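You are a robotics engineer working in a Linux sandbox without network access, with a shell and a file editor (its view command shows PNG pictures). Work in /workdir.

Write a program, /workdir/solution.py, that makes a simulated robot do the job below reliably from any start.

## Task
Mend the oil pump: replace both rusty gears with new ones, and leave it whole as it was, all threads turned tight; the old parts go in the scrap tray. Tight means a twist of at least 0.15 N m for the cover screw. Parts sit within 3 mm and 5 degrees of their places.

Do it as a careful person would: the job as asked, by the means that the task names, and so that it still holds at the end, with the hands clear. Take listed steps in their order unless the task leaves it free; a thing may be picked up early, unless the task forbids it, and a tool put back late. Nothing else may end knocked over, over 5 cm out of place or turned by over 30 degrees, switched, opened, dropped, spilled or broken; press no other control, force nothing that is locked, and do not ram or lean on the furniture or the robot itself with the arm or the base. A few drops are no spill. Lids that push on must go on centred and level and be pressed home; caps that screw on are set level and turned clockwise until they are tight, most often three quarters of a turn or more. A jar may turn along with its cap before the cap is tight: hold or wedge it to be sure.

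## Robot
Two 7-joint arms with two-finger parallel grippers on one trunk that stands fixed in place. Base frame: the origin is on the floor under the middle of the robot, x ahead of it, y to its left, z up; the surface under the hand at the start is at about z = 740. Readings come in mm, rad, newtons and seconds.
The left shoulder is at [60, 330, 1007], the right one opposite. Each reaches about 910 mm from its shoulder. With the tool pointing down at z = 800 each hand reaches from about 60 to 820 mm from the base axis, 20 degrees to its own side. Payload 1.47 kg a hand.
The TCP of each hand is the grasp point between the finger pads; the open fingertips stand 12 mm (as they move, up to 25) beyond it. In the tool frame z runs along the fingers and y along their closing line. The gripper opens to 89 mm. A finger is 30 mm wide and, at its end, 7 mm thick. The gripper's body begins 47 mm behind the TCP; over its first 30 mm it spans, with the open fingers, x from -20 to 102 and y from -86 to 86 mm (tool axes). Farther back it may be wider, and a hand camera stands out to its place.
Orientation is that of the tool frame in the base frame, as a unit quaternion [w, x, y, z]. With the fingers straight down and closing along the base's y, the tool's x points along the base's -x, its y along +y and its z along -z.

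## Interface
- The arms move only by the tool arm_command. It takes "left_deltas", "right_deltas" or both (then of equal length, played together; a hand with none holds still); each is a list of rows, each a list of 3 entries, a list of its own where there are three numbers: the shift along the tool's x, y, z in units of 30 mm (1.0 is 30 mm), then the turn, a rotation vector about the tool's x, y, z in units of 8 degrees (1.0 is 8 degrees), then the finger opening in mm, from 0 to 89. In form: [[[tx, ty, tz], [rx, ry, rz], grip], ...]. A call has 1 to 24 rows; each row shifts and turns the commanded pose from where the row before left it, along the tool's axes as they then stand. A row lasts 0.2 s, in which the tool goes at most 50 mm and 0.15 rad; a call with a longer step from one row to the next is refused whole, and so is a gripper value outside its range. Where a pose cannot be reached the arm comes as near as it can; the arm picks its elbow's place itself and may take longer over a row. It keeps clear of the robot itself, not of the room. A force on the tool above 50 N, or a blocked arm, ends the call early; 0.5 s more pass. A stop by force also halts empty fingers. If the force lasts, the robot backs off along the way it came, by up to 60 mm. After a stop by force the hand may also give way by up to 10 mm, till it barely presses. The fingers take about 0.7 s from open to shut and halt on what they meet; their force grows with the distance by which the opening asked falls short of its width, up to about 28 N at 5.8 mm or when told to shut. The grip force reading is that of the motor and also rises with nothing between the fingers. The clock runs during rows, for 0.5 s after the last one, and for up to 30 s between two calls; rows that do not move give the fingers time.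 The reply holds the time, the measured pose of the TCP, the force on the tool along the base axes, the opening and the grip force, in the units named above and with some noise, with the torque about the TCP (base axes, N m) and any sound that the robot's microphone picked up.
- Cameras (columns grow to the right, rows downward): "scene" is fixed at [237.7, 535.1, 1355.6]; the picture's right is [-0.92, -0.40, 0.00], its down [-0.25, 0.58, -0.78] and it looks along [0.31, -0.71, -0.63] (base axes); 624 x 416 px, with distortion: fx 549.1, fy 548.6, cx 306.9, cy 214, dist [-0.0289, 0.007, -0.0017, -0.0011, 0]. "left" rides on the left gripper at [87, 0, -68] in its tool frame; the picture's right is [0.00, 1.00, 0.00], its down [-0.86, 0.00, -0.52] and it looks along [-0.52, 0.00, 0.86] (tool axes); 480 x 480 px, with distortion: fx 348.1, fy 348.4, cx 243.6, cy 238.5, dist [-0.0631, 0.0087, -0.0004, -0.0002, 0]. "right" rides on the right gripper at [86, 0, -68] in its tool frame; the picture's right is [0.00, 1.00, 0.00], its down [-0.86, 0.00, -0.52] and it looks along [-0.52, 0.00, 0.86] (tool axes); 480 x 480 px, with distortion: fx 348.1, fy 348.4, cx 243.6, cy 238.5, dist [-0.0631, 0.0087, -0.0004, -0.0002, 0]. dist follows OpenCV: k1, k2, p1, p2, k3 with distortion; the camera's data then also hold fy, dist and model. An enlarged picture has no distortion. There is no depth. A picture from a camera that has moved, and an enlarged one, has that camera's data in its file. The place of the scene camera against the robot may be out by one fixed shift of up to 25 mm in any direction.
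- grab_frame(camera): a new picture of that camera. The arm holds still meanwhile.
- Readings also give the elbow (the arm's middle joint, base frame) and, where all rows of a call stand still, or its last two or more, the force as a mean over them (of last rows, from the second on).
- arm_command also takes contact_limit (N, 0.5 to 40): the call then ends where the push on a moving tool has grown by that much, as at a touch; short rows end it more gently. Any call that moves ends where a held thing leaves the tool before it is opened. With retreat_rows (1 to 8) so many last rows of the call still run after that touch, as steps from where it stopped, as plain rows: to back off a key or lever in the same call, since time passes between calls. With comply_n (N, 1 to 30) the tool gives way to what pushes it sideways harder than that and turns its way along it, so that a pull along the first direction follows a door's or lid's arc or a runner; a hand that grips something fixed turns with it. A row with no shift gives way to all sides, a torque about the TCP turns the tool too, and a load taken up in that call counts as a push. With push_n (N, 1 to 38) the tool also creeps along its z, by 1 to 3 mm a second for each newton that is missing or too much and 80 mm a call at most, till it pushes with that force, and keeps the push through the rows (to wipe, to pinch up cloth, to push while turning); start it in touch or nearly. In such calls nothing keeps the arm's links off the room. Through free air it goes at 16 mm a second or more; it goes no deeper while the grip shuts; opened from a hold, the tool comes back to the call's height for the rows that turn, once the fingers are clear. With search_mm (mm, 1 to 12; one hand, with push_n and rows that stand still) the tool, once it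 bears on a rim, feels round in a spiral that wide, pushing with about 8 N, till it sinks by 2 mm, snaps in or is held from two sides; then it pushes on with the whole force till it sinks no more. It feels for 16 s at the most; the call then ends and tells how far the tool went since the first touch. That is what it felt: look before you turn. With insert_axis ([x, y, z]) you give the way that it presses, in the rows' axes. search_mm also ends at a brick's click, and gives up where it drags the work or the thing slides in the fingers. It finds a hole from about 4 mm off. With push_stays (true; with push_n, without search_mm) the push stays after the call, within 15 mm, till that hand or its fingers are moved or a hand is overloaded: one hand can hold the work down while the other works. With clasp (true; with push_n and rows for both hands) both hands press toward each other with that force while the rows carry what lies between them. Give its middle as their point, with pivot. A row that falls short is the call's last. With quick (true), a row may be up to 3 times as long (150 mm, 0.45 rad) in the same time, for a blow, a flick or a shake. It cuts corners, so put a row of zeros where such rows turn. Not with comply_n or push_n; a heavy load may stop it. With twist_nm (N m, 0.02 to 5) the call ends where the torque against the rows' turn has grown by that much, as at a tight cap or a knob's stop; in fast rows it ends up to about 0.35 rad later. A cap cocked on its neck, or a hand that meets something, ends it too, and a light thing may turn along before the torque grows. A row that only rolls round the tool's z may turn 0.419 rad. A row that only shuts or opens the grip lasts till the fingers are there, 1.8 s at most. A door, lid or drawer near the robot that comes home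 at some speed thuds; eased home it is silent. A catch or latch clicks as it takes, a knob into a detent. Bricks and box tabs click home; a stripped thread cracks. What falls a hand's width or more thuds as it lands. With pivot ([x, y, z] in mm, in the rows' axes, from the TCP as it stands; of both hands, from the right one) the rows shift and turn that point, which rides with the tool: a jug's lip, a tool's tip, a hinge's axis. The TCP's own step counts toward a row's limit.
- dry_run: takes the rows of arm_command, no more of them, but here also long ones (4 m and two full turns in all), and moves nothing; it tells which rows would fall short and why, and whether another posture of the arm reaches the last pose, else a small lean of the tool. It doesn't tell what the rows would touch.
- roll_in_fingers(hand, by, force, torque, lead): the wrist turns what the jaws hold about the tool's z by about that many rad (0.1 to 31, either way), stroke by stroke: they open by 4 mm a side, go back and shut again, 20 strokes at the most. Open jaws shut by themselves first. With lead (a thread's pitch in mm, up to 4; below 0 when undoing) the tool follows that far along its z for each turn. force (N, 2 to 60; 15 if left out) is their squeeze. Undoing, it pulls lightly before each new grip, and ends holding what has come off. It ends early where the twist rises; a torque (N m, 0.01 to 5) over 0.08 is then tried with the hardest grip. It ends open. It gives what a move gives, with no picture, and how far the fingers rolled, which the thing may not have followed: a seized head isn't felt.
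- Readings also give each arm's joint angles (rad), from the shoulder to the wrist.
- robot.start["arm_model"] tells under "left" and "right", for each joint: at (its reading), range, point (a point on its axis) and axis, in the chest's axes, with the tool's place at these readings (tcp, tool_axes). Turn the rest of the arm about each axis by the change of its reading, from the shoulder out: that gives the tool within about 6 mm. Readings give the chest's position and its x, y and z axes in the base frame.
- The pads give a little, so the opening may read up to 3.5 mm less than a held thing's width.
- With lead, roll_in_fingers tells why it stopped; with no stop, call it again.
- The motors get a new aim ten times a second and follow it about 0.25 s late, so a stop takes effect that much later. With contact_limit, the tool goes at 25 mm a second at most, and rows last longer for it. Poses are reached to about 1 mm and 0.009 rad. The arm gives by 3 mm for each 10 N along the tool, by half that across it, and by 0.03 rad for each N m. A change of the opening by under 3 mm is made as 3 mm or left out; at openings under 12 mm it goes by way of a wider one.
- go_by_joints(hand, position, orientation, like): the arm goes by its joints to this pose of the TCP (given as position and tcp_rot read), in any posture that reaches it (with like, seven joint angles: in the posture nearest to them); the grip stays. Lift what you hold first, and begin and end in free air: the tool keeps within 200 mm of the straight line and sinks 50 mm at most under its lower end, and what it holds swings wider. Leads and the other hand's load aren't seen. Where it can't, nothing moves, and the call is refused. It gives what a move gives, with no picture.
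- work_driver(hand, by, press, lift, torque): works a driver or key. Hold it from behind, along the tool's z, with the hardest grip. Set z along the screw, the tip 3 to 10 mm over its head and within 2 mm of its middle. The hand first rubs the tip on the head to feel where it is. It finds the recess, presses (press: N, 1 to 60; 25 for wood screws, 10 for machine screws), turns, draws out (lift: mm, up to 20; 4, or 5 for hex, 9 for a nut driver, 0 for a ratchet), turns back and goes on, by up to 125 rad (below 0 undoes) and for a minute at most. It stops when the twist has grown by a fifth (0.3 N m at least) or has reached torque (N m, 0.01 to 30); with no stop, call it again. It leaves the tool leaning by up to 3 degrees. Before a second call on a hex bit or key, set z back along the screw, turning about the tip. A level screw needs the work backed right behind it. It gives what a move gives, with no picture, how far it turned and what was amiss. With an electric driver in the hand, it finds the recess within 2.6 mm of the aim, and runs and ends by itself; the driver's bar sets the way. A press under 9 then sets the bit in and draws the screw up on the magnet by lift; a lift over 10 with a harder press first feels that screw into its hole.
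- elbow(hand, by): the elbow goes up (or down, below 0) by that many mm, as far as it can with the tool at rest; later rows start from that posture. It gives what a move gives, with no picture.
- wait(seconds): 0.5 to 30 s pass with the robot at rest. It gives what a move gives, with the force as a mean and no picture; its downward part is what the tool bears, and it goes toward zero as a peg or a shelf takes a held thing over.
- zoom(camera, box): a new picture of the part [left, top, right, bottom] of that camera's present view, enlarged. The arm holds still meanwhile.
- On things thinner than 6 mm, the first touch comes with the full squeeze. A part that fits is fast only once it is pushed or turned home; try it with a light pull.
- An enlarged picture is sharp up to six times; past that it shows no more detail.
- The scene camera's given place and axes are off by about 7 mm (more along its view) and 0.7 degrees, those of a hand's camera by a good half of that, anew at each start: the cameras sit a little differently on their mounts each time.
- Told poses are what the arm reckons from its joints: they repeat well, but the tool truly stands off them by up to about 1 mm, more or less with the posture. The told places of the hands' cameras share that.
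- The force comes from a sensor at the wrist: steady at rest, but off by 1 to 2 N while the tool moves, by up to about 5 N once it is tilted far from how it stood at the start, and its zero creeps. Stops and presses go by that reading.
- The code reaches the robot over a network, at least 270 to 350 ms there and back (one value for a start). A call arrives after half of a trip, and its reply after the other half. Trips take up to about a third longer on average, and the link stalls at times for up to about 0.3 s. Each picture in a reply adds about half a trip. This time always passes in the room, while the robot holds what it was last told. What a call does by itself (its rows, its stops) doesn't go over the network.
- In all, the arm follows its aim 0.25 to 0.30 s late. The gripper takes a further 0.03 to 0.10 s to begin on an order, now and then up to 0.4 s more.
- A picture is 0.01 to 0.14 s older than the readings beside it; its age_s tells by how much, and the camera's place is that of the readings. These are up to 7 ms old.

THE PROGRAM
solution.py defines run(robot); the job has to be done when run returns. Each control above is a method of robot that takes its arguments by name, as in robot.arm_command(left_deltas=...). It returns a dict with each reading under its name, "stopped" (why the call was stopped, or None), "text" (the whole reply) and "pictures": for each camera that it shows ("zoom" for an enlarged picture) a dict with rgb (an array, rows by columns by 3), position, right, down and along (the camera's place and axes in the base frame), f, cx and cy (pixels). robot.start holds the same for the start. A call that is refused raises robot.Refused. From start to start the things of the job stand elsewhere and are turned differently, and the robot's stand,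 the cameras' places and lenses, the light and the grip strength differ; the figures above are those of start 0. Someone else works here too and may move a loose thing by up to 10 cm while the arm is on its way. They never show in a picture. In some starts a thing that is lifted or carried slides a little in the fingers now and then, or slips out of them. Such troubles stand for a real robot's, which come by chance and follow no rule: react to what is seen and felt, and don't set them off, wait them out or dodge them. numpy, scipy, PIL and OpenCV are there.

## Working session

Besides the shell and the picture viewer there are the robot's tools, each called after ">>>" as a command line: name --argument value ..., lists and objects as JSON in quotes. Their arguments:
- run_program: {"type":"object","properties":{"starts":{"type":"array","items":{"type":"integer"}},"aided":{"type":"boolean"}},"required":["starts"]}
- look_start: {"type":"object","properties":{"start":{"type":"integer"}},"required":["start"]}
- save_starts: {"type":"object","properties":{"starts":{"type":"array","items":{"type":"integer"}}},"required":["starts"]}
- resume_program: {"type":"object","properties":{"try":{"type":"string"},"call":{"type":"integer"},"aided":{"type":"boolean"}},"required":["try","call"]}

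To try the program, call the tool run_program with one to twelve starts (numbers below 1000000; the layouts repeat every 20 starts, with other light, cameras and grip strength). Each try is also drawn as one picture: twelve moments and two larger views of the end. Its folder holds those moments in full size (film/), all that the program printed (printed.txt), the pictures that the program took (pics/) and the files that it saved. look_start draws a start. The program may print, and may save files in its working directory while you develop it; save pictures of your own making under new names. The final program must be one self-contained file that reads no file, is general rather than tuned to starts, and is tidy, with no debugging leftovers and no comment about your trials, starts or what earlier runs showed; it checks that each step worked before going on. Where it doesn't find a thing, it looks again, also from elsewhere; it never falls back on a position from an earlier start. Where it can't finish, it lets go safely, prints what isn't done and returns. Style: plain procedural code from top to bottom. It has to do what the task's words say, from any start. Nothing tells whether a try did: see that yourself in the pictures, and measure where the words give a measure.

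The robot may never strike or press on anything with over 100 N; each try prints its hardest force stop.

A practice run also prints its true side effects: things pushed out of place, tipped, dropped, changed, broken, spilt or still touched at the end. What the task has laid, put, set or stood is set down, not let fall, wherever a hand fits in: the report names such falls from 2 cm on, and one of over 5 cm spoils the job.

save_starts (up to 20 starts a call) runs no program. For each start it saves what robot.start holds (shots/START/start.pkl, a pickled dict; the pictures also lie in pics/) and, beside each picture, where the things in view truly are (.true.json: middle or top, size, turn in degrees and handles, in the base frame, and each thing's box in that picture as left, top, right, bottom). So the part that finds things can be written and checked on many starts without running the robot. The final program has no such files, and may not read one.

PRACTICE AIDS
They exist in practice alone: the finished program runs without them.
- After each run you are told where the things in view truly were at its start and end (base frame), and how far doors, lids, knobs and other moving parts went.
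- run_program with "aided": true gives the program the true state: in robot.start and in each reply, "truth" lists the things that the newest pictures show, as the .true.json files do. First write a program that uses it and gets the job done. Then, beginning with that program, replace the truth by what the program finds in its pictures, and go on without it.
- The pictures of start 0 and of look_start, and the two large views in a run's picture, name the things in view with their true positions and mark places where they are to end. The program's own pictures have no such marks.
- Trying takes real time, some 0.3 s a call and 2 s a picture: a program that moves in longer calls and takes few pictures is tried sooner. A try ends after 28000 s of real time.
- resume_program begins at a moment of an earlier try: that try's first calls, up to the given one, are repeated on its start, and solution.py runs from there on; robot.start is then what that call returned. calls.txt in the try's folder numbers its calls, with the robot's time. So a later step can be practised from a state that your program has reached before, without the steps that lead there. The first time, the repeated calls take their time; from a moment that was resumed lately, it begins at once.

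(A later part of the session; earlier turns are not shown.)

```bash
cd /workdir && cat src/a_geometry.py src/b_seeing.py src/c_models.py
```

```text
import functools

import cv2
import numpy as np
from scipy import ndimage
from scipy.optimize import least_squares
from scipy.spatial import ConvexHull
from scipy.spatial.transform import Rotation

TABLE = 740.0
UP = np.array([0.0, 0.0, 1.0])


# ---------------------------------------------------------------- geometry

def turn(axis, degrees):
    """Rotation matrix about 'x', 'y' or 'z'."""
    return Rotation.from_euler(axis, degrees, degrees=True).as_matrix()


def spin(vector):
    """Rotation matrix of a rotation vector in degrees."""
    return Rotation.from_rotvec(vector, degrees=True).as_matrix()


def spin_of(matrix):
    return Rotation.from_matrix(matrix).as_rotvec(degrees=True)


def wrap(angle, period=360.0):
    return (angle + period / 2) % period - period / 2


def heading(vector):
    return np.degrees(np.arctan2(vector[1], vector[0]))


def length(vector):
    return float(np.linalg.norm(vector))


def at_height(point, z):
    return np.array([point[0], point[1], z], float)


def flat_pose(x, y, z, yaw):
    """A pose is a pair of position and rotation matrix."""
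    return np.array([x, y, z], float), turn('z', yaw)


def placed(pose, points):
    return np.asarray(points, float) @ pose[1].T + pose[0]


def local(pose, points):
    return (np.asarray(points, float) - pose[0]) @ pose[1]


def compose(a, b):
    return placed(a, b[0]), a[1] @ b[1]


def relative(a, b):
    return local(a, b[0]), a[1].T @ b[1]


def inverse(pose):
    return -pose[0] @ pose[1], pose[1].T


def raised(pose, height):
    return pose[0] + UP * height, pose[1]


def tilt_of(pose):
    return np.degrees(np.arccos(np.clip(pose[1][2, 2], -1, 1)))


def yaw_of(pose):
    return heading(pose[1][:, 0])


# ---------------------------------------------------------------- shapes

def circle(radius, x=0.0, y=0.0, corners=24):
    angles = np.arange(corners) * 2 * np.pi / corners
    return np.c_[x + radius * np.cos(angles), y + radius * np.sin(angles)]


def mirrored(*quarter):
    return np.array([(x * i, y * j) for x, y in quarter for i in (1, -1) for j in (1, -1)], float)


def box(xs, ys, zs):
    return np.array([(x, y, z) for x in xs for y in ys for z in zs], float)


def prism(outline, low, high):
    return np.vstack([np.c_[outline, np.full(len(outline), z)] for z in (low, high)])


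def lathe(*rings, x=0.0):
    """A round solid from its (radius, height) rings."""
    return np.vstack([np.c_[circle(radius, x), np.full(24, z)] for radius, z in rings])


def bore(radius, x, z):
    """A flat lens that stands for the rim of a hole."""
    return np.vstack([lathe((radius, z + 0.05), x=x), [x, 0, z + 0.6], [x, 0, z - 0.6]])


def shape(solids, spacing, above=-np.inf):
    """Convex solids, with their face planes and with sample points along their edges."""
    planes, samples = [], []
    for corners in solids:
        hull = ConvexHull(corners)
        planes.append(np.unique(hull.equations.round(5), axis=0))
        for face, others in enumerate(hull.neighbors):
            for k, other in enumerate(others):
                first, second = hull.equations[face, :3], hull.equations[other, :3]
                if other < face or first @ second > 0.9999:
                    continue
                a, b = corners[np.delete(hull.simplices[face], k)]
                count = int(np.ceil(length(b - a) / spacing))
                points = [a + (b - a) * (i + 0.5) / count for i in range(count)]
                samples += [[point, (b - a) / count, first, second] for point in points if point[2] > above]
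    points, steps, first, second = np.array(samples).transpose(1, 0, 2)
    return dict(solids=solids, planes=planes, points=points, steps=steps, first=first, second=second)


def corners_of(body, pose):
    return placed(pose, np.vstack(body['solids']))


def distances(body, pose, points):
    """From each point to the body; too small rather than too large, and below zero inside."""
    points = local(pose, points)
    return np.min([(points @ planes[:, :3].T + planes[:, 3]).max(1) for planes in body['planes']], axis=0)


def gap(one, other):
    """The distance between two pairs of body and pose."""
    return min(distances(*a, placed(b[1], b[0]['points'])).min() for a, b in ((one, other), (other, one)))


def seen_edges(body, pose, eye):
    """Indices of the edge samples that show from the eye, as outline or as a sharp crease."""
    eye = local(pose, eye)
    rays = eye - body['points']
    first, second = (body['first'] * rays).sum(1) > 0, (body['second'] * rays).sum(1) > 0
    sharp = (body['first'] * body['second']).sum(1) < 0.75
    index = np.flatnonzero((first != second) | (first & second & sharp))
    starts = body['points'][index]
    clear = np.ones(len(index), bool)
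    for planes in body['planes']:
        near, far = starts @ planes[:, :3].T + planes[:, 3] + 0.02, planes[:, :3] @ eye + planes[:, 3]
        crossing = near / np.where(near == far, 1e-9, near - far)
        enters = np.where(far < near, crossing, 0).max(1).clip(0)
        leaves = np.where(far >= near, crossing, 1).min(1)
        clear &= enters >= leaves
    return index[clear]


# ---------------------------------------------------------------- pictures and edge fitting

EDGE_CONTRAST = 0.035


def corrected(picture, correction):
    """The picture with its camera shifted (mm) and turned (degrees) in the camera's own axes."""
    return dict(picture, camera=compose(picture['camera'], (correction[:3], spin(correction[3:]))))


def to_pixels(picture, points):
    inside = local(picture['camera'], points)
    x, y = np.moveaxis(inside[..., :2] / np.maximum(inside[..., 2:], 1), -1, 0).clip(-1.5, 1.5)
    k1, k2, p1, p2 = picture['dist'][:4]
    square = x * x + y * y
    radial = 1 + k1 * square + k2 * square ** 2
    return np.stack([x * radial + 2 * p1 * x * y + p2 * (square + 2 * x * x),
                     y * radial + 2 * p2 * x * y + p1 * (square + 2 * y * y)], -1) * picture['focal'] + picture['centre']


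def sample(image, pixels, border=cv2.BORDER_CONSTANT):
    return cv2.remap(image, pixels.astype(np.float32), None, cv2.INTER_LINEAR, borderMode=border)


def ground(centre, half, step):
    """A level square of points about the centre, indexed by x and y."""
    offsets = np.arange(-round(half / step), round(half / step) + 1) * step
    return np.stack(np.meshgrid(offsets, offsets, [0.0], indexing='ij'), -1)[:, :, 0] + centre


def edge_field(picture, grid, step):
    """Edge directions of the picture laid on a level grid, as doubled angles of length 0 to 1."""
    pixels = to_pixels(picture, grid)
    coarseness = length(pixels[len(grid) // 2 + 1, len(grid) // 2] - pixels[len(grid) // 2, len(grid) // 2])
    image = sample(cv2.GaussianBlur(picture['image'], (0, 0), max(0.5, 0.45 * coarseness)), pixels, cv2.BORDER_REPLICATE)
    along, across = np.gradient(image, axis=(0, 1))
    field = np.dstack([(along ** 2 - across ** 2).sum(2), (2 * along * across).sum(2)]) / 3
    field /= np.linalg.norm(field, axis=2, keepdims=True) + EDGE_CONTRAST ** 2
    field *= sample(picture['open'], pixels)[..., None]
    return cv2.GaussianBlur(field.astype(np.float32), (0, 0), 0.7)


def search(body, poses, pictures, reach, step):
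    """Slides each pose level by up to reach; gives (match, pose) at the best place of each, best first."""
    middle = placed(poses[0], (body['points'].max(0) + body['points'].min(0)) / 2)
    size = int(0.62 * length(np.ptp(body['points'], axis=0)) / step) + 2
    span = int(reach / step)
    grid = ground(middle, (size + span) * step, step)
    fields = [edge_field(picture, grid, step) for picture in pictures]
    results = []
    for pose in poses:
        total, weight = 0, 0
        for picture, field in zip(pictures, fields):
            eye = picture['camera'][0]
            index = seen_edges(body, pose, eye)
            ends = [placed(pose, body['points'][index] + side * body['steps'][index]) - eye for side in (-0.5, 0.5)]
            a, b = [(eye + end * (middle[2] - eye[2]) / end[:, 2:] - middle)[:, :2] / step for end in ends]
            dx, dy = (b - a).T
            sizes = np.hypot(dx, dy) + 1e-6
            cells = np.round((a + b) / 2).astype(int).clip(-size, size) + size
            pattern = np.zeros((2 * size + 1, 2 * size + 1, 2), np.float32)
            np.add.at(pattern, tuple(cells.T), np.c_[dy * dy - dx * dx, -2 * dx * dy] / sizes[:, None])
            total = total + cv2.matchTemplate(field, pattern, cv2.TM_CCORR)
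            weight += sizes.sum()
        best = np.array(np.unravel_index(total.argmax(), total.shape))
        results.append((total.max() / weight, (pose[0] + np.r_[(best - span) * step, 0], pose[1])))
    return sorted(results, key=lambda result: -result[0])


def trace_edges(body, pose, picture, reach):
    """Looks across each visible edge, up to reach mm to both sides, for its place in the picture."""
    index = seen_edges(body, pose, picture['camera'][0])
    points = body['points'][index]
    pixels = to_pixels(picture, placed(pose, points))
    along = to_pixels(picture, placed(pose, points + body['steps'][index])) - pixels
    sizes = np.linalg.norm(along, axis=1) + 1e-6
    normals = along[:, ::-1] * [1, -1] / sizes[:, None]
    scale = picture['focal'][0] / length(placed(pose, points.mean(0)) - picture['camera'][0])
    width = max(reach * scale, 1.5)
    offsets = np.arange(-np.ceil(width) - 2, np.ceil(width) + 2.1, 0.5)
    lines = pixels[:, None] + offsets[:, None] * normals[:, None]
    colours = sum(sample(picture['image'], lines + side * along[:, None], cv2.BORDER_REPLICATE) for side in (-0.33, 0, 0.33)) / 3
    contrast = np.sqrt((ndimage.gaussian_filter1d(colours, 1.6, axis=1, order=1, mode='nearest') ** 2).mean(2)) * 4
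    peaks = contrast[:, 1:-1] * (contrast[:, 1:-1] >= contrast[:, :-2]) * (contrast[:, 1:-1] > contrast[:, 2:])
    best = (np.sqrt(peaks) * np.exp(-(offsets[1:-1] / width) ** 2)).argmax(1) + 1
    before, top, after = (contrast[np.arange(len(best)), best + i] for i in (-1, 0, 1))
    shifts = offsets[best] + 0.5 * ((after - before) / (2 * (2 * top - before - after) + 1e-9)).clip(-0.5, 0.5)
    shown = sample(picture['open'], pixels[:, None])[:, 0] * sizes / scale
    strength = top ** 2 / (top ** 2 + EDGE_CONTRAST ** 2) * (abs(shifts) < width)
    return dict(points=points, pixels=pixels + shifts[:, None] * normals, normals=normals / scale,
                weights=shown * strength, shown=shown, misses=shifts / scale, grain=max(0.25, 0.6 / scale))


def fit(body, arrange, spreads, reaches, numbers=None):
    """Finds the numbers for which arrange(numbers), a pose and its pictures, puts the body's edges on those seen.

    Gives the numbers and the share of the edges that were met."""
    spreads = np.array(spreads, float)
    numbers = np.zeros(len(spreads)) if numbers is None else numbers
    for reach in reaches:
        pose, pictures = arrange(numbers)
        traces = [trace_edges(body, pose, picture, reach) for picture in pictures]

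        def misses(trial):
            pose, pictures = arrange(trial)
            parts = [0.5 * trial / spreads]
            for picture, trace in zip(pictures, traces):
                miss = ((to_pixels(picture, placed(pose, trace['points'])) - trace['pixels']) * trace['normals']).sum(1)
                soft = max(trace['grain'], 0.35 * reach)
                parts.append(np.sign(miss) * soft * np.sqrt(trace['weights'] * np.log1p((miss / soft) ** 2)))
            return np.concatenate(parts)

        numbers = least_squares(misses, numbers, x_scale=spreads, max_nfev=6).x
    pose, pictures = arrange(numbers)
    traces = [trace_edges(body, pose, picture, reaches[-1]) for picture in pictures]
    met = sum(trace['weights'] @ np.exp(-0.5 * (trace['misses'] / trace['grain'] / 1.5) ** 2) for trace in traces)
    return numbers, met / (sum(trace['shown'].sum() for trace in traces) + 1)


def nudged(pose, numbers):
    """The pose shifted by x, y and turned about z, and with six numbers also raised and leaned."""
    x, y, yaw, z, lean_x, lean_y = np.r_[numbers, 0, 0, 0][:6]
    return pose[0] + [x, y, z], spin([lean_x, lean_y, yaw]) @ pose[1]


def settle(body, pose, pictures, reaches, spreads=(5, 5, 8)):
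    numbers, share = fit(body, lambda numbers: (nudged(pose, numbers), pictures), spreads, reaches)
    return share, nudged(pose, numbers)


def camera_error(body, pose, pictures):
    """From views of one fixed body with the hand rolled differently: (share, camera correction, body's pose)."""
    def arrange(numbers):
        return nudged(pose, numbers[:3]), [corrected(picture, numbers[3:]) for picture in pictures]

    spreads = np.array([5, 5, 3, 5, 5, 8, 0.5, 0.5, 0.5])
    corners = body['points'][::15]
    targets = []
    for picture in pictures:
        rough = search(body, [nudged(pose, [0, 0, yaw]) for yaw in (0, -3, 3)], [picture], 30, 1.5)[0][1]
        targets.append(to_pixels(picture, placed(settle(body, rough, [picture], [5, 3, 2, 1], (5, 5, 3, 8, 1, 1))[1], corners)))

    def misses(numbers):
        pose, views = arrange(numbers)
        pixels = [to_pixels(view, placed(pose, corners)) for view in views]
        return np.r_[0.2 * (np.array(pixels) - targets).ravel(), numbers / spreads]

    numbers = least_squares(misses, np.zeros(9), x_scale=spreads, loss='soft_l1', f_scale=0.5).x
    numbers, share = fit(body, arrange, spreads, [2.5, 1.5, 1, 0.7], numbers)
    return share, numbers[3:], arrange(numbers)[0]


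# ---------------------------------------------------------------- the things of the job (mm)

SCREW_SPAN, SEAT_SPAN, PITCH = 44.5, 15.0, 1.25
HOUSING_TOP, PLATE_TOP, COVER_TOP = 56.0, 62.0, 78.0
HEAD_TOP, SOCKET_DEPTH, THREAD_LENGTH = 86.6, 5.6, 8.0
GEAR_SEAT, KEY_DEPTH = 48.0, 5.5
OUTLINE = mirrored((26, 26.8), (33, 25), (53.5, 7), (55.1, 0))
BASE = [prism(mirrored((80, 55)), 0, 10), prism(circle(10, 0, 34.5), -39.5, 39.5)[:, [0, 2, 1]]]
BASE += [prism(circle(4.9, x, y, 6), 10, 16.5) for x, y in mirrored((69, 44))]
SIDES = (-1, 1)


def boss(z):
    return np.vstack([prism(mirrored((23.6, 6.2), (21, 9.2)), z, z + 11.5), prism(mirrored((21, 6.4)), z, z + 15)])


PUMP_COVERED = shape(BASE + [prism(OUTLINE, 10, COVER_TOP), prism(mirrored((21, 6.4)), COVER_TOP, 93)], 3)
PUMP_SHUT = shape(PUMP_COVERED['solids'] + [prism(circle(6.4, side * SCREW_SPAN), COVER_TOP, 86) for side in SIDES], 3)
PUMP_PLATED = shape(BASE + [prism(OUTLINE, 10, PLATE_TOP)] + [bore(5.2, side * SCREW_SPAN, PLATE_TOP) for side in SIDES]
                    + [lathe((6, PLATE_TOP), (6, 71), (5, 72), x=side * SEAT_SPAN) for side in SIDES], 3)
PUMP_OPEN = shape(BASE + [prism(OUTLINE, 10, HOUSING_TOP)] + [bore(radius, side * x, HOUSING_TOP) for side in SIDES
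                                                              for radius, x in ((4.2, SCREW_SPAN), (19.6, SEAT_SPAN))], 3)
PLATE = shape([prism(OUTLINE, 0, 6)] + [bore(radius, side * x, 6) for side in SIDES
                                        for radius, x in ((5.2, SCREW_SPAN), (7, SEAT_SPAN))], 3)
COVER = shape([prism(OUTLINE, 0, 16), boss(16)], 3)
HEAD = shape([lathe((6.58, -8), (6.58, -0.45), (6.15, 0)), bore(3.75, 0, 0)], 1.5)

TOOTH = np.vstack([prism(np.array([(r, side * half) for r, half in rim for side in SIDES]), low, high) for rim, low, high in (
    (((10.5, 1.2), (14.5, 1.3), (17.9, 0.45)), -12.2, 7), (((10.5, 1.1), (14.5, 1.15), (17.35, 0.25)), -13.5, 8.5))])
GEAR_SOLIDS = [TOOTH @ turn('z', 36 * k).T for k in range(10)]
GEAR_SOLIDS += [lathe((11, -13.5), (11, 8.5)), lathe((5, -24.5), (6, -23.5), (6, 23.5), (5, 24.5))]
GEAR, GEAR_SEATED = shape(GEAR_SOLIDS, 2.5), shape(GEAR_SOLIDS, 2, above=7.5)
GEAR_RESTS = (0, 44, 90, 125, 180)

KEY_HANDLE = np.vstack([prism(mirrored((8, 3.05), (3.5, 8)), -27.2, 27.2), prism(mirrored((4, 3)), -31.9, 31.9)])
KEY_SHAFT = np.vstack([prism(circle(3.43, corners=6), 1.2, 70), prism(circle(2.2, corners=6), 0, 70)])
KEY = shape([KEY_HANDLE[:, ::-1] + [0, 0, 76.3], KEY_SHAFT], 2)
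KEY_BLOCK = shape([prism(mirrored((30, 30)), 0, 39.5)], 3)
GEAR_BLOCK = shape([prism(mirrored((55, 50)), 0, 30)], 4)
TRAY = shape([box((-60, 60), (-55, 55), (0, 4))] + [box((side * 56, side * 60), (-55, 55), (0, 30)) for side in SIDES]
             + [box((-60, 60), (side * 51, side * 55), (0, 30)) for side in SIDES], 4)
LEAFLET = shape([(sheet - [0, 0, 66]) @ turn('y', 30).T + [0, 0, 57] for sheet in (
    box((0, 1), (-85, 335), (0, 141)), box((-0.1, 0), (-68.5, 68.5), (19, 113)), box((-0.1, 0), (76, 229), (8, 141)))], 6)


BODIES = {'cover': COVER, 'plate': PLATE, 'gear': GEAR, 'key': KEY, 'key block': KEY_BLOCK, 'tray': TRAY}
BULKS = {kind: shape(solids, 10) for kind, solids in {
    'pump': BASE + [prism(OUTLINE, 10, HOUSING_TOP)],
    'cover': COVER['solids'] + [prism(circle(6.5, side * SCREW_SPAN, corners=8), -16, 40) for side in SIDES],
    'plate': PLATE['solids'][:1],
    'gear': [prism(circle(18.3, corners=12), -13.5, 8.5), prism(circle(6.2, corners=8), -24.5, 24.5)],
    'key': KEY['solids'], 'key block': KEY_BLOCK['solids'], 'gear block': GEAR_BLOCK['solids'], 'tray': TRAY['solids'],
    'leaflet': [np.array([(x, y, z) for x, z in ((-35, 0), (118, 266), (162, 0)) for y in (-87, 337)], float)]}.items()}


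def fingertip(opening):
    """How far the fingers reach beyond the TCP."""
    return np.interp(opening, (0, 25, 40, 55, 70, 89), (24.8, 25.4, 24.2, 22.2, 18.7, 12.4))


def hand_solids(opening):
    """The gripper in its tool frame: fingertips, fingers and knuckles, then body, camera and wrist."""
    tip = fingertip(opening)
    solids = []
    for side in SIDES:
        inner = side * opening / 2
        solids += [box((-15, 15), (inner, inner + side * 7), (tip - 8, tip)),
                   box((-15, 15), (inner, inner + side * 14), (tip - 40, tip - 8)),
                   box((-19, 19), (inner + side * 3, inner + side * 40), (-47, tip - 38))]
    return solids + [box((-22, 104), (-45, 45), (-100, -47)), box((-22, 40), (-86, 86), (-100, -47)),
                     box((-78, 60), (-55, 55), (-200, -110)), prism(circle(115, corners=8), -310, -205)]


@functools.cache
def hand_bulk(opening):
    return shape(hand_solids(opening), 12)
```

```bash
cd /workdir && cat src/d_finding.py src/e_motion.py
```

```text
# ---------------------------------------------------------------- finding things in pictures

def without(picture, solids, margin=0):
    """The picture with the parts that these solids cover left out."""
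    shown = picture['open'].copy()
    for corners in solids:
        outline = cv2.convexHull(to_pixels(picture, corners).round().astype(np.int32))
        cv2.fillConvexPoly(shown, outline, 0)
        cv2.polylines(shown, [outline], True, 0, 2 * margin + 1)
    return dict(picture, open=shown)


def tints(picture):
    """Log ratios of red to green and of green to blue, counted from the bench's own colour."""
    image = np.log(cv2.GaussianBlur(picture['image'], (0, 0), 1) + 0.02)
    ratios = image[..., :2] - image[..., 1:]
    light = image[..., 1] * picture['open'] - 9 * (1 - picture['open'])
    return ratios - np.median(ratios[light > np.percentile(light, 60)], axis=0)


def colour_cue(low, high):
    return lambda picture: ((tints(picture) > low) & (tints(picture) < high)).all(2).astype(np.float32)


def metal_cue(picture):
    """How crowded with crisp edges the picture is."""
    grey = cv2.GaussianBlur(picture['image'].mean(2), (0, 0), 0.6)
    crisp = abs(grey - cv2.GaussianBlur(grey, (0, 0), 1.5)) / np.median(grey[picture['open'] > 0])
    return (crisp / 0.06).clip(0, 1) ** 2


def likely_places(pictures, cue, grid, radius, count):
    """The points of a level grid where most views show the cue, strongest first."""
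    radius /= length(grid[1, 0] - grid[0, 0])
    total, views = 0, 0
    for picture in pictures:
        pixels = to_pixels(picture, grid)
        shown = sample(picture['open'], pixels)
        total, views = total + shown * sample(cue(picture), pixels), views + shown
    score = ndimage.gaussian_filter(total, radius / 2) / (ndimage.gaussian_filter(views, radius / 2) + 0.5)
    peaks = np.argwhere((score == ndimage.maximum_filter(score, int(3 * radius))) & (score > 0.03))
    return [grid[i, j] for i, j in sorted(peaks, key=lambda peak: -score[tuple(peak)])[:count]]


def match(body, poses, pictures, reach, step, spreads=(5, 5, 8, 1.5)):
    """Share of edges met and pose, for the best of these poses once slid and fitted."""
    rough = search(body, poses, pictures, reach, step)[0][1]
    return settle(body, rough, pictures, step * np.array([2.5, 1.5, 0.9, 0.5]), spreads)


def showing(pictures, point):
    pixels = [to_pixels(picture, np.array([[point]])) for picture in pictures]
    return [picture for picture, pixel in zip(pictures, pixels) if sample(picture['open'], pixel)[0, 0] > 0.5]


BLUE = colour_cue((-0.5, -0.6), (-0.06, -0.15))
RED = colour_cue((0.3, -0.4), (1.5, 0.1))
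WOOD = colour_cue((0.07, 0.05), (0.3, 0.4))
LOOKS = {
    'pump': (PUMP_SHUT, BLUE, 10, 70, range(-180, 0, 10)),
    'tray': (TRAY, RED, 10, 55, range(-180, 0, 6)),
    'gear block': (GEAR_BLOCK, WOOD, 30, 50, range(-180, 0, 6)),
    'key block': (KEY_BLOCK, WOOD, 35, 28, range(-135, -45, 9)),
    'leaflet': (LEAFLET, BLUE, 57, 45, range(-36, 37, 4))}


def discover(name, pictures):
    """Tries a thing's shape wherever the pictures show its colour; gives the best share and pose."""
    body, cue, height, radius, yaws = LOOKS[name]
    best = 0, None
    for point in likely_places(pictures, cue, ground([600, 0, TABLE + height], 500, 4), radius, 4):
        views = showing(pictures, point)
        for reach in (45, 10) if views else ():
            share, pose = match(body, [flat_pose(*point[:2], TABLE, yaw) for yaw in yaws], views, reach, 2.5)
            point = pose[0]
            best = max(best, (share, pose), key=lambda found: found[0])
    return best


def resting_gear(point, tilt, yaw, roll=18):
    """A gear that rests at this point with its long stub tilted from the vertical."""
    rotation = turn('z', yaw) @ turn('y', tilt) @ turn('z', roll)
    return point - UP * (np.vstack(GEAR_SOLIDS) @ rotation[2]).min(), rotation


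def match_gear(pictures, point, reach):
    """Tries all the ways in which a gear can rest near the point."""
    found = []
    for tilt, roll in [(tilt, 18) for tilt in GEAR_RESTS] + [(90, 0)]:
        yaws = range(0, 360, 10) if tilt % 180 else range(0, 36, 6)
        found.append(match(GEAR, [resting_gear(point, tilt, yaw, roll) for yaw in yaws], pictures, reach, 0.8, (3, 3, 6, 1.5, 2, 2)))
    return max(found, key=lambda result: result[0])


# ---------------------------------------------------------------- the robot

SHOULDERS = {'left': np.array([60.0, 330.0, 1007.0]), 'right': np.array([60.0, -330.0, 1007.0])}
OUTWARD = {'left': 1, 'right': -1}
HANDS = tuple(SHOULDERS)
DOWN = np.diag([-1.0, 1.0, -1.0])

state = {}    # the robot, its latest reply, the hand in use and what that hand holds
things = {}   # name: pose, for all that is known and not in the hand
fitted = {}   # name: pose in the pump's frame, for the parts that sit in the pump


class Mishap(Exception):
    """A step did not come out as it should; the message says what was seen or felt."""


def kind_of(name):
    return 'gear' if name.startswith(('old gear', 'new gear')) else name


def call(control, **arguments):
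    reply = getattr(state['robot'], control)(**arguments)
    if 'time_s' in reply:
        state.update(reply=reply, at_rest=control == 'wait')
    return reply


def reading(name, hand=None):
    return np.array(state['reply'][f"{hand or state['hand']}_{name}"], float)


def tool(hand=None):
    return reading('position', hand), Rotation.from_quat(np.roll(reading('tcp_rot', hand), -1)).as_matrix()


def come_to_rest():
    if not state['at_rest']:
        call('wait', seconds=0.5)


def hand_pose(position, yaw, pitch=0):
    """A tool that points down; a pitch above zero lifts the side with the camera."""
    return np.array(position, float), turn('z', yaw) @ turn('y', pitch) @ DOWN


def rolled_pose(hand, position, roll):
    """The same with the yaw counted from the arm's own direction."""
    return hand_pose(position, heading(position - SHOULDERS[hand]) + roll)


def arm_state(hand, pose):
    """The reach that the arm has to spare at this pose, and the wrist's roll, which cannot pass 0 or 360."""
    x, y, z = local(pose, SHOULDERS[hand]) + [0, 0, 247]
    return 638 - np.hypot(np.hypot(x, y) - 76, z), heading([x, y]) % 360


def within_reach(hand, pose, spare=4):
    """The pose, drawn level toward the shoulder as far as needed."""
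    inward = at_height(SHOULDERS[hand] - pose[0], 0)
    for _ in range(6):
        pose = pose[0] + max(0, spare - arm_state(hand, pose)[0]) * inward / length(inward), pose[1]
    return pose


def reaching(point, hands=HANDS):
    """The hands that can work straight down on this point."""
    return [hand for hand in hands if arm_state(hand, hand_pose(at_height(point, TABLE + 150), 0))[0] > 4]


def stance(pose, roll):
    """Six numbers that a move can blend: the position, the yaw as the wrist counts it, and the lean."""
    quaternion = Rotation.from_matrix(pose[1] @ DOWN).as_quat()
    yaw = 2 * heading([quaternion[3], quaternion[2]])
    about = heading(pose[0] - SHOULDERS[state['hand']]) + roll
    return np.r_[pose[0], about + wrap(yaw - about), spin_of(turn('z', -yaw) @ pose[1] @ DOWN)[:2]]


def stances(goal):
    """The stance of the hand in use, now and at the goal."""
    roll = 180 + OUTWARD[state['hand']] * np.degrees(reading('joint angles')[6])
    return stance(tool(), roll), stance(goal, arm_state(state['hand'], goal)[1])


def line(start, end, step=40):
    """The poses of the rows from one stance to another."""
    change = end - start
    count = max(1, int(np.ceil(max(length(change[:3]) / step, (abs(change[3]) + length(change[4:])) / 8.2))))
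    blends = [start + change * (i + 1) / count for i in range(count)]
    return [(blend[:3], turn('z', blend[3]) @ spin([*blend[4:], 0]) @ DOWN) for blend in blends]


def row(shift=(0, 0, 0), rotation=(0, 0, 0), opening=None):
    return [[float(mm) / 30 for mm in shift], [float(degrees) / 8 for degrees in rotation],
            float(state['opening'] if opening is None else opening)]


def rows_through(poses):
    steps = [relative(a, b) for a, b in zip([tool()] + poses, poses)]
    return [row(shift, spin_of(rotation)) for shift, rotation in steps]


def play(rows, **limits):
    """Runs rows on the hand in use; gives the reason if they were stopped."""
    for first in range(0, len(rows), 24):
        stopped = call('arm_command', **{state['hand'] + '_deltas': rows[first:first + 24]}, **limits)['stopped']
        if state['held'] and (reading('width') < state['width'] - 6 or 'left the tool' in (stopped or '')):
            name, state['held'] = state['held'], None
            things[name] = compose(tool(), state['hold'])
            state['astray'].add(name)
            raise Mishap(f'the {name} has left the fingers')
        if stopped:
            return stopped
    return None


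def move(goal, step=40, **limits):
    """Goes straight to the goal; gives the reason if it was stopped."""
    start, end = stances(goal)
    end[3] = start[3] + wrap(end[3] - start[3])
    return play(rows_through(line(start, end, step)), **limits)


def set_opening(opening):
    state['opening'] = opening
    play([row()])


def moving_bulks(pose, opening):
    bulks = [(hand_bulk(int(opening)), pose)]
    return bulks + [(BULKS[kind_of(state['held'])], compose(pose, state['hold']))] if state['held'] else bulks


def room(bulks, ignore=()):
    """The least distance from these bodies to the known things."""
    return min([gap(bulk, (BULKS[kind_of(name)], pose)) for bulk in bulks for name, pose in things.items()
                if name not in ignore], default=np.inf)


def lowest(bulks):
    return min(corners_of(*bulk)[:, 2].min() for bulk in bulks)


def travel(goal, opening=None):
    """Goes up, over and down to the goal at the lowest clear height; empty fingers take the opening on the way."""
    hand = state['hand']
    start, end = stances(goal)
    widths = [state['width']] if state['held'] else {state['opening'], opening or state['opening']}
    for height in np.arange(min(start[2], end[2]), 1120, 12):
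        corners = [start] + [np.r_[ends[:2], max(ends[2], height), ends[3:]] for ends in (start, end)] + [end]
        rise, over, fall = ([within_reach(hand, pose, 2) for pose in line(a, b)] for a, b in zip(corners, corners[1:]))
        sweep = (moving_bulks(pose, width) for pose in line(corners[1], corners[2], 25) + rise[-1:] for width in widths)
        if all(lowest(bulks) > TABLE + 12 and room(bulks) > 16 for bulks in sweep):
            break
    rise = rise + rise[-1:] if corners[1][2] > start[2] + 1 else []
    fall = over[-1:] + fall if corners[2][2] > end[2] + 1 else []
    rows = rows_through(rise + over + fall)
    if opening is not None:
        state['opening'] = opening
        rows[len(rise):] = [[shift, rotation, float(opening)] for shift, rotation, _ in rows[len(rise):]]
    stopped = play(rows)
    shift, rotation = relative(tool(), goal)
    if stopped or length(shift) > 8 or length(spin_of(rotation)) > 4:
        state['failed'].append(goal)
        raise Mishap(f'the {hand} hand did not get to its goal ({stopped or "it fell short"})')


def park():
    outward = OUTWARD[state['hand']]
    travel(hand_pose([280, 400 * outward, 1080], 50 * outward), 60)


def use(hand):
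    """One hand works at a time while the other waits aside."""
    if hand != state['hand']:
        park()
        state.update(hand=hand, opening=60)


def ease(hand, pose, opening, ignore=()):
    """How comfortable this pose is for the hand, by room, reach and turning; None where it will not do."""
    spare, roll = arm_state(hand, pose)
    spare = min(spare, arm_state(hand, raised(pose, 55))[0])
    bulks, lean = moving_bulks(pose, opening), 180 - tilt_of(pose)
    if spare < 3 or not 20 < roll < 340 or lowest(bulks[:1]) < TABLE + lean / 10:
        return None
    if any(length(pose[0][:2] - failed[0][:2]) < 15 and length(spin_of(pose[1].T @ failed[1])) < 12 for failed in state['failed']):
        return None
    free = room(bulks, ignore)
    if free < 2:
        return None
    effort = abs(roll - arm_state(hand, tool(hand))[1]) / 90 + lean / 8 + 3 * (hand != state['hand'])
    return min(free, 18) + min(spare, 30) / 5 - effort


def easiest(hands, poses, opening, ignore=()):
    """The best pair of hand and pose, or None."""
    scored = [(ease(hand, pose, opening, ignore), hand, pose) for hand in hands for pose in poses]
    best = max((entry for entry in scored if entry[0] is not None), key=lambda entry: entry[0], default=None)
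    return best and best[1:]


# ---------------------------------------------------------------- looking

def axes_of(data):
    return Rotation.from_matrix(np.array([data['right'], data['down'], data['along']], float).T).as_matrix()


def lens_of(data):
    return dict(focal=np.array([data['f'], data.get('fy', data['f'])]), centre=np.array([data['cx'], data['cy']]),
                dist=data.get('dist', np.zeros(5)), frame=len(data['rgb']))


def picture_from(hand, data):
    """A hand camera's picture with its corrected place, and with the fingers left out."""
    mount = state['mounts'][hand]
    pose = reading('position', hand), axes_of(data) @ mount[1].T
    image = data['rgb'].astype(np.float32) / 160
    picture = dict(lens_of(data), image=image, tool=pose, camera=compose(pose, mount),
                   open=np.pad(np.ones(image.shape[:2], np.float32)[2:-2, 2:-2], 2))
    fingers = [placed(pose, solid) for solid in hand_solids(reading('width', hand))[:6]]
    return without(corrected(picture, state['corrections'][hand]), fingers, 2)


def look(points=None):
    """A picture by the hand in use, enlarged round the points if there are any."""
    hand = state['hand']
    come_to_rest()
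    if points is None:
        return picture_from(hand, call('grab_frame', camera=hand)['pictures'][hand])
    view = dict(state['lenses'][hand], camera=compose(tool(), state['mounts'][hand]))
    pixels, frame = to_pixels(corrected(view, state['corrections'][hand]), points), view['frame']
    half = int(np.clip(np.ptp(pixels, axis=0).max() / 2 + 8, frame / 12, frame / 2))
    x, y = (int(np.clip(middle, half, frame - half)) for middle in (pixels.min(0) + pixels.max(0)) / 2)
    return picture_from(hand, call('zoom', camera=hand, box=[x - half, y - half, x + half, y + half])['pictures']['zoom'])


def around(point, radius):
    return point + radius * np.vstack([np.eye(3), -np.eye(3)])


def apart_from(picture, names, margin=3):
    """The picture with these things left out."""
    return without(picture, [placed(things[name], solid) for name in names for solid in BULKS[kind_of(name)]['solids']], margin)
```

```bash
cd /workdir && cat src/f_handling.py
```

```text
# ---------------------------------------------------------------- keeping track of things

def pump_point(x, z):
    return placed(things['pump'], [x, 0, z])


def place_pump(pose):
    things['pump'] = pose
    things.update({name: compose(pose, seat) for name, seat in fitted.items()})


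def past_load(picture):
    """The picture with what the hand holds left out."""
    if not state['held']:
        return picture
    kind, pose = kind_of(state['held']), compose(picture['tool'], state['hold'])
    return without(picture, [placed(pose, solid) for solid in BULKS[kind]['solids']], 4)


def measure_pump(picture):
    """The arm's own errors change with its posture, so the pump is measured anew before each fine move."""
    body = PUMP_COVERED if 'cover' in fitted else PUMP_PLATED if 'plate' in fitted else PUMP_OPEN
    known = at_height(things['pump'][0], TABLE), things['pump'][1]
    share, pose = match(body, [known], [past_load(picture)], 5, 1, (3, 3, 1, 0.3))
    if share < 0.3:
        raise Mishap('the pump does not look as it should')
    place_pump(pose)


def measure_hold(*pictures):
    """Measures how the held thing sits in the fingers; it may have slid."""
    kind, hold = kind_of(state['held']), state['hold']

    def slid(numbers):
        return hold[0] + numbers[:3], spin(numbers[3:]) @ hold[1]

    def arrange(numbers):
        return compose(pictures[0]['tool'], slid(numbers)), pictures

    spreads = (2, 0.7, 5, 0.5, 2, 5 if kind == 'gear' else 1)
    guesses = [np.array([x, 0, z, 0, 0, 0], float) for x, z in ((0, 0), (-1.5, 0), (1.5, 0), (0, -3), (0, 3), (0, 6), (0, 9))]
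    numbers, share = max((fit(BODIES[kind], arrange, spreads, (2.5, 1.5, 0.8, 0.5), guess) for guess in guesses),
                         key=lambda result: result[1])
    if share > 0.3:
        state['hold'] = slid(numbers)


def measure_loose(name, picture):
    """Checks that a loose thing still is where it was seen, and measures its place exactly."""
    kind, known = kind_of(name), things[name]
    step, spreads = (0.8, (3, 3, 6, 1.5, 2, 2)) if kind == 'gear' else (1, (3, 3, 3, 1.5))
    share, pose = match(BODIES[kind], [nudged(known, [0, 0, yaw]) for yaw in (0, -4, 4)], [past_load(picture)], 7, step, spreads)
    if share < 0.45:
        state['astray'].add(name)
        raise Mishap(f'the {name} is no longer where it was')
    things[name] = nudged(known, [*(pose[0] - known[0])[:2], spin_of(pose[1] @ known[1].T)[2]])


def go_over(point, height):
    """Yields twice, with the hand over the point and its camera on two different sides."""
    hands = reaching(point) or [max(HANDS, key=lambda hand: arm_state(hand, hand_pose(point, 0))[0])]
    use(state['hand'] if state['hand'] in hands or state['held'] else hands[0])
    hand = state['hand']
    near_end = 1 if arm_state(hand, tool())[1] < 180 else -1
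    for roll in (35, 110):
        pose = rolled_pose(hand, at_height(point, TABLE + height), near_end * roll)
        travel(within_reach(hand, pose, 12), None if state['held'] else 80)
        yield


def inspect_gear(name, point):
    """Looks closely at a place; notes how the gear rests there, if it does."""
    pictures = [look(around(at_height(point, TABLE + 22), 40)) for _ in go_over(point, 132)]
    share, pose = match_gear(pictures, at_height(point, TABLE), 16)
    if share > 0.45:
        things[name] = raised(pose, TABLE - corners_of(GEAR, pose)[:, 2].min())
    return share > 0.45


def match_key(pictures):
    """Notes the key if it stands in its block."""
    block = things['key block'][0]
    poses = [flat_pose(*block[:2], TABLE + KEY_DEPTH, yaw) for yaw in range(-180, 0, 8)]
    share, pose = match(KEY, poses, pictures, 8, 1.5)
    if share > 0.35:
        things['key'] = at_height(pose[0], TABLE + KEY_DEPTH), pose[1]
    return share > 0.35


def seek(name):
    """Looks round for a thing that was moved or has slipped away, each time from another place."""
    names = [name] if name != 'key' else ['key', 'key block']
    last = things[names[-1]]
    centre = last[0] + [(0, 0, 0), (-90, 0, 0), (0, 120, 0), (0, -120, 0)][state['searches'] % 4]
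    state['searches'] += 1
    others = [other for other in things if other not in names and other not in state['astray']]
    pictures = [apart_from(past_load(look()), others) for _ in go_over(centre, 290)]
    if kind_of(name) == 'gear':
        points = likely_places(pictures, metal_cue, ground(at_height(centre, TABLE + 22), 150, 2), 18, 3)
        found = any(inspect_gear(name, point) for point in points)
    else:
        period = 90 if names[-1] == 'key block' else 180
        poses = [flat_pose(*centre[:2], TABLE, yaw_of(last) + yaw) for yaw in range(-period // 2, period // 2, 5)]
        share, pose = match(BODIES[names[-1]], poses, pictures, 140, 2)
        found = share > 0.45
        if found:
            things[names[-1]] = at_height(pose[0], TABLE), pose[1]
            found = name != 'key' or match_key(pictures)
    if not found:
        raise Mishap(f'the {name} is not to be seen')
    state['astray'].discard(name)
    state['searches'] = 0


# ---------------------------------------------------------------- taking and putting

def upright_grips(name):
    """The grips by which a thing can be fitted, as groups of (opening, width, tool poses), best group first."""
    kind, pose = kind_of(name), things[name]
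    if kind == 'gear':
        yaws = yaw_of(things['pump']) + np.array([0, 180]) if name in fitted else range(0, 360, 15)
        poses = [hand_pose(placed(pose, [0, 0, 36]), yaw) for yaw in yaws]
        return [(28, 12, poses)] if tilt_of(pose) < 12 else []
    if kind == 'key':
        return [(40, 16, [hand_pose(placed(pose, [0, 0, 69.5]), yaw_of(pose) + half) for half in (0, 180)])]
    height = 26 if kind == 'cover' else 23.4 + 0.6 * state['tries'] if name in fitted else 23
    return [(opening, 54, [hand_pose(placed(pose, [x, 0, height]), yaw_of(pose) + half) for x in shifts for half in (0, 180)])
            for opening, shifts in ((70, [0]), (62, [0]), (62, [-14, 14]))]


def pitches_for(axis, tilts):
    """The pitches of the tool that bring an axis, given in the tool's frame, to one of these tilts."""
    x, _, z = DOWN @ axis
    pitches = {round(wrap(side * tilt - heading([z, x])), 1) for tilt in tilts for side in SIDES}
    return [pitch for pitch in pitches if -27 < pitch < 52]


def body_grips(name):
    """Grips across a gear's teeth; in the first groups the wrist can then tip it to its next rest."""
    pose = things[name]
    tilt, middle = tilt_of(pose), placed(pose, [0, 0, -2.5])
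    next_rest = max([rest for rest in GEAR_RESTS if rest < tilt - 15], default=0)

    def grips(opening, width, yaws, tipping):
        rotations = [hand_pose(middle, heading(pose[1][:, 2]) + yaw, pitch)[1] for yaw in yaws for pitch in range(-24, 49, 8)]
        return opening, width, [(middle + rotation @ [shift, 0, 7 - fingertip(width)], rotation)
                                for rotation in rotations for shift in ((0,) if opening > 50 else (0, -6, 6))
                                if not tipping or pitches_for(rotation.T @ pose[1][:, 2], [next_rest])]

    if not 15 < tilt < 165:
        return [grips(opening, 35, range(0, 360, 20), True) for opening in (56, 46)]
    groups = [grips(56, 35, (0, 180), True), grips(46, 35, (0, 180), True), grips(46, 35, (0, 180), False),
              grips(56, 35, (-20, 20, 160, 200), False)]
    return groups + [grips(62, 51, (-90, 90), False)] if abs(tilt - 90) < 15 else groups


def choose_grip(name, hands, groups):
    """The hand, tool pose, opening and width from the first group that has room, or None."""
    for opening, width, poses in groups:
        choice = easiest(hands, poses, opening, (name, 'pump') if name in fitted else (name,))
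        if choice:
            return *choice, opening, width
    return None


def take(name, choice):
    """Looks again from just above, grips, and lifts while feeling for resistance."""
    if not choice:
        raise Mishap(f'no hand has room to take the {name}')
    hand, grip, opening, width = choice
    use(hand)
    planned = things[name]
    outline = corners_of(BULKS[kind_of(name)], planned)
    hover = max(30, outline[:, 2].max() + 10 - lowest(moving_bulks(grip, opening)))
    travel(raised(grip, hover), opening)
    if name in fitted:
        measure_pump(look(around(pump_point(0, HOUSING_TOP), 60)))
    else:
        measure_loose(name, look(outline))
    grip = compose(things[name], relative(planned, grip))
    if length((grip[0] - tool()[0])[:2]) > 1.5:
        move(raised(grip, hover))
        come_to_rest()
    trouble = None
    if move(grip, 5, contact_limit=4) and tool()[0][2] > grip[0][2] + 2.5:
        trouble = 'the fingers met something on the way down'
    else:
        set_opening(0)
        gripped, hold = reading('width'), relative(tool(), things[name])
        if abs(gripped - width) > 5:
            trouble = f'the fingers shut to {gripped:.0f} mm'
        elif move(raised(tool(), 36), contact_limit=10) or reading('width') < gripped - 6:
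            trouble = 'it did not come up'
            move(grip, 3, contact_limit=4)
    if trouble:
        set_opening(opening)
        move(raised(tool(), hover))
        if name not in fitted:
            state['astray'].add(name)
            state['failed'].append(grip)
        raise Mishap(f'could not take the {name}: {trouble}')
    state.update(held=name, hold=(hold[0] * [1, 0, 1], hold[1]), width=gripped, release=opening)
    del things[name]
    fitted.pop(name, None)


def holding_at(pose):
    """The tool pose that puts the held thing at this pose."""
    return compose(pose, inverse(state['hold']))


def let_go():
    name, state['held'] = state['held'], None
    things[name] = compose(tool(), state['hold'])
    set_opening(state['release'])


def standing_at(point, rotation):
    """The pose with this rotation of the tool in which the held thing rests on the point."""
    thing = point, rotation @ state['hold'][1]
    return holding_at(raised(thing, point[2] - corners_of(BODIES[kind_of(state['held'])], thing)[:, 2].min()))


def rest_on(goal):
    """Lowers the held thing until it is felt to stand, and only then lets go."""
    move(raised(goal, 9))
    touched = move(raised(goal, -6), 2.5, contact_limit=3)
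    if not touched or tool()[0][2] > goal[0][2] + 7:
        move(raised(goal, 40))
        state['failed'].append(raised(goal, 1))
        raise Mishap(f"the {state['held']} did not come to rest at the height of its place")
    let_go()


def free_spots(hands):
    """Bare places of the bench round the pump that the hand in use and one of these can reach, roomiest first."""
    spots = things['pump'][0] + box(range(-175, 80, 18), range(-234, 250, 18), [3])
    spots = np.array([spot for spot in spots if reaching(spot, hands) and reaching(spot, [state['hand']])])
    space = np.min([distances(BULKS[kind_of(name)], pose, spots) for name, pose in things.items()], axis=0)
    stretch = np.min([np.linalg.norm((spots - SHOULDERS[hand])[:, :2], axis=1) for hand in hands], axis=0)
    score = space.clip(0, 100) - 0.2 * (stretch - 600).clip(0) - 0.08 * np.linalg.norm(spots - tool()[0], axis=1)
    return [at_height(spot, TABLE) for spot in spots[np.argsort(-score)[:14]]]


def set_down(hands):
    """Puts the held thing on a free spot within reach of these hands, a gear as upright as the wrist allows."""
    name, spots = state['held'], free_spots(hands)
    axis = state['hold'][1][:, 2]
    rests = GEAR_RESTS if kind_of(name) == 'gear' else (0,)
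    options = [pitches_for(axis, [rest]) for rest in rests] if abs(axis[1]) < 0.7 else [[0]]
    for pitches in options:
        poses = [raised(standing_at(spot, hand_pose(spot, yaw, pitch)[1]), 1)
                 for spot in spots for yaw in range(0, 360, 30) for pitch in pitches]
        choice = easiest([state['hand']], poses, state['release'])
        if choice:
            break
    else:
        raise Mishap(f'there is no room to set the {name} down')
    spot = at_height(compose(choice[1], state['hold'])[0], TABLE)
    travel(raised(choice[1], 30))
    measure_hold(look(corners_of(BODIES[kind_of(name)], compose(tool(), state['hold']))))
    rest_on(standing_at(spot, choice[1][1]))
    if kind_of(name) != 'gear':
        things[name] = flat_pose(*things[name][0][:2], TABLE, yaw_of(things[name]))
    elif not inspect_gear(name, spot):
        state['astray'].add(name)
        raise Mishap(f'the {name} did not stay where it was put')


def stand(name, hands):
    """Regrasps a thing until it rests upright where one of these hands can take it; gives that grip."""
    for _ in range(6):
        if state['held'] != name:
            choice = choose_grip(name, hands, upright_grips(name))
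            if choice:
                return choice
            loose_gear = kind_of(name) == 'gear' and name not in fitted
            take(name, choose_grip(name, HANDS, upright_grips(name) + (body_grips(name) if loose_gear else [])))
        set_down(hands)
    raise Mishap(f'the {name} will not stand upright')


def fetch(name, hands):
    """Ends with the thing held upright in one of these hands."""
    by_teeth = kind_of(name) == 'gear' and state['width'] > 20
    if state['held'] != name or state['hand'] not in hands or by_teeth:
        take(name, stand(name, hands))


def roll_rows(degrees):
    """Rows that turn the tool anticlockwise, seen from above."""
    count = int(np.ceil(abs(degrees) / 24))
    return [row(rotation=(0, 0, -degrees / count)) for _ in range(count)]


def wriggle_rows(depth, twist):
    """Rows that go down while twisting to and fro, which eases a part past its chamfer."""
    down = [row((0, 0, depth / 2))]
    return roll_rows(twist) + roll_rows(-2 * twist) + down + roll_rows(2 * twist) + roll_rows(-twist) + down


def press_home(goal, slack, force, twist):
    """Lowers the tool to the goal; where the held thing lands on a rim, wriggles it, then tries close by."""
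    def lower():
        move(raised(tool(), goal[0][2] - 2.5 - tool()[0][2]), 2.5, contact_limit=force)
        return tool()[0][2] < goal[0][2] + slack

    move(raised(goal, tool()[0][2] - goal[0][2] - 3))
    move(raised(goal, -2.5), 2.5, contact_limit=force)
    if tool()[0][2] < goal[0][2] + slack:
        return
    for shift in [(0, 0), *circle(1.3, corners=6)]:
        if any(shift):
            move(raised(nudged(goal, shift), tool()[0][2] - goal[0][2] + 3))
            if lower():
                return
        play([row((0, 0, 1.2))] + wriggle_rows(1.2, twist) + [row((0, 0, -1.5))])
        if lower():
            return
    move(raised(tool(), 30), 10)
    raise Mishap(f"the {state['held']} does not go in")
```

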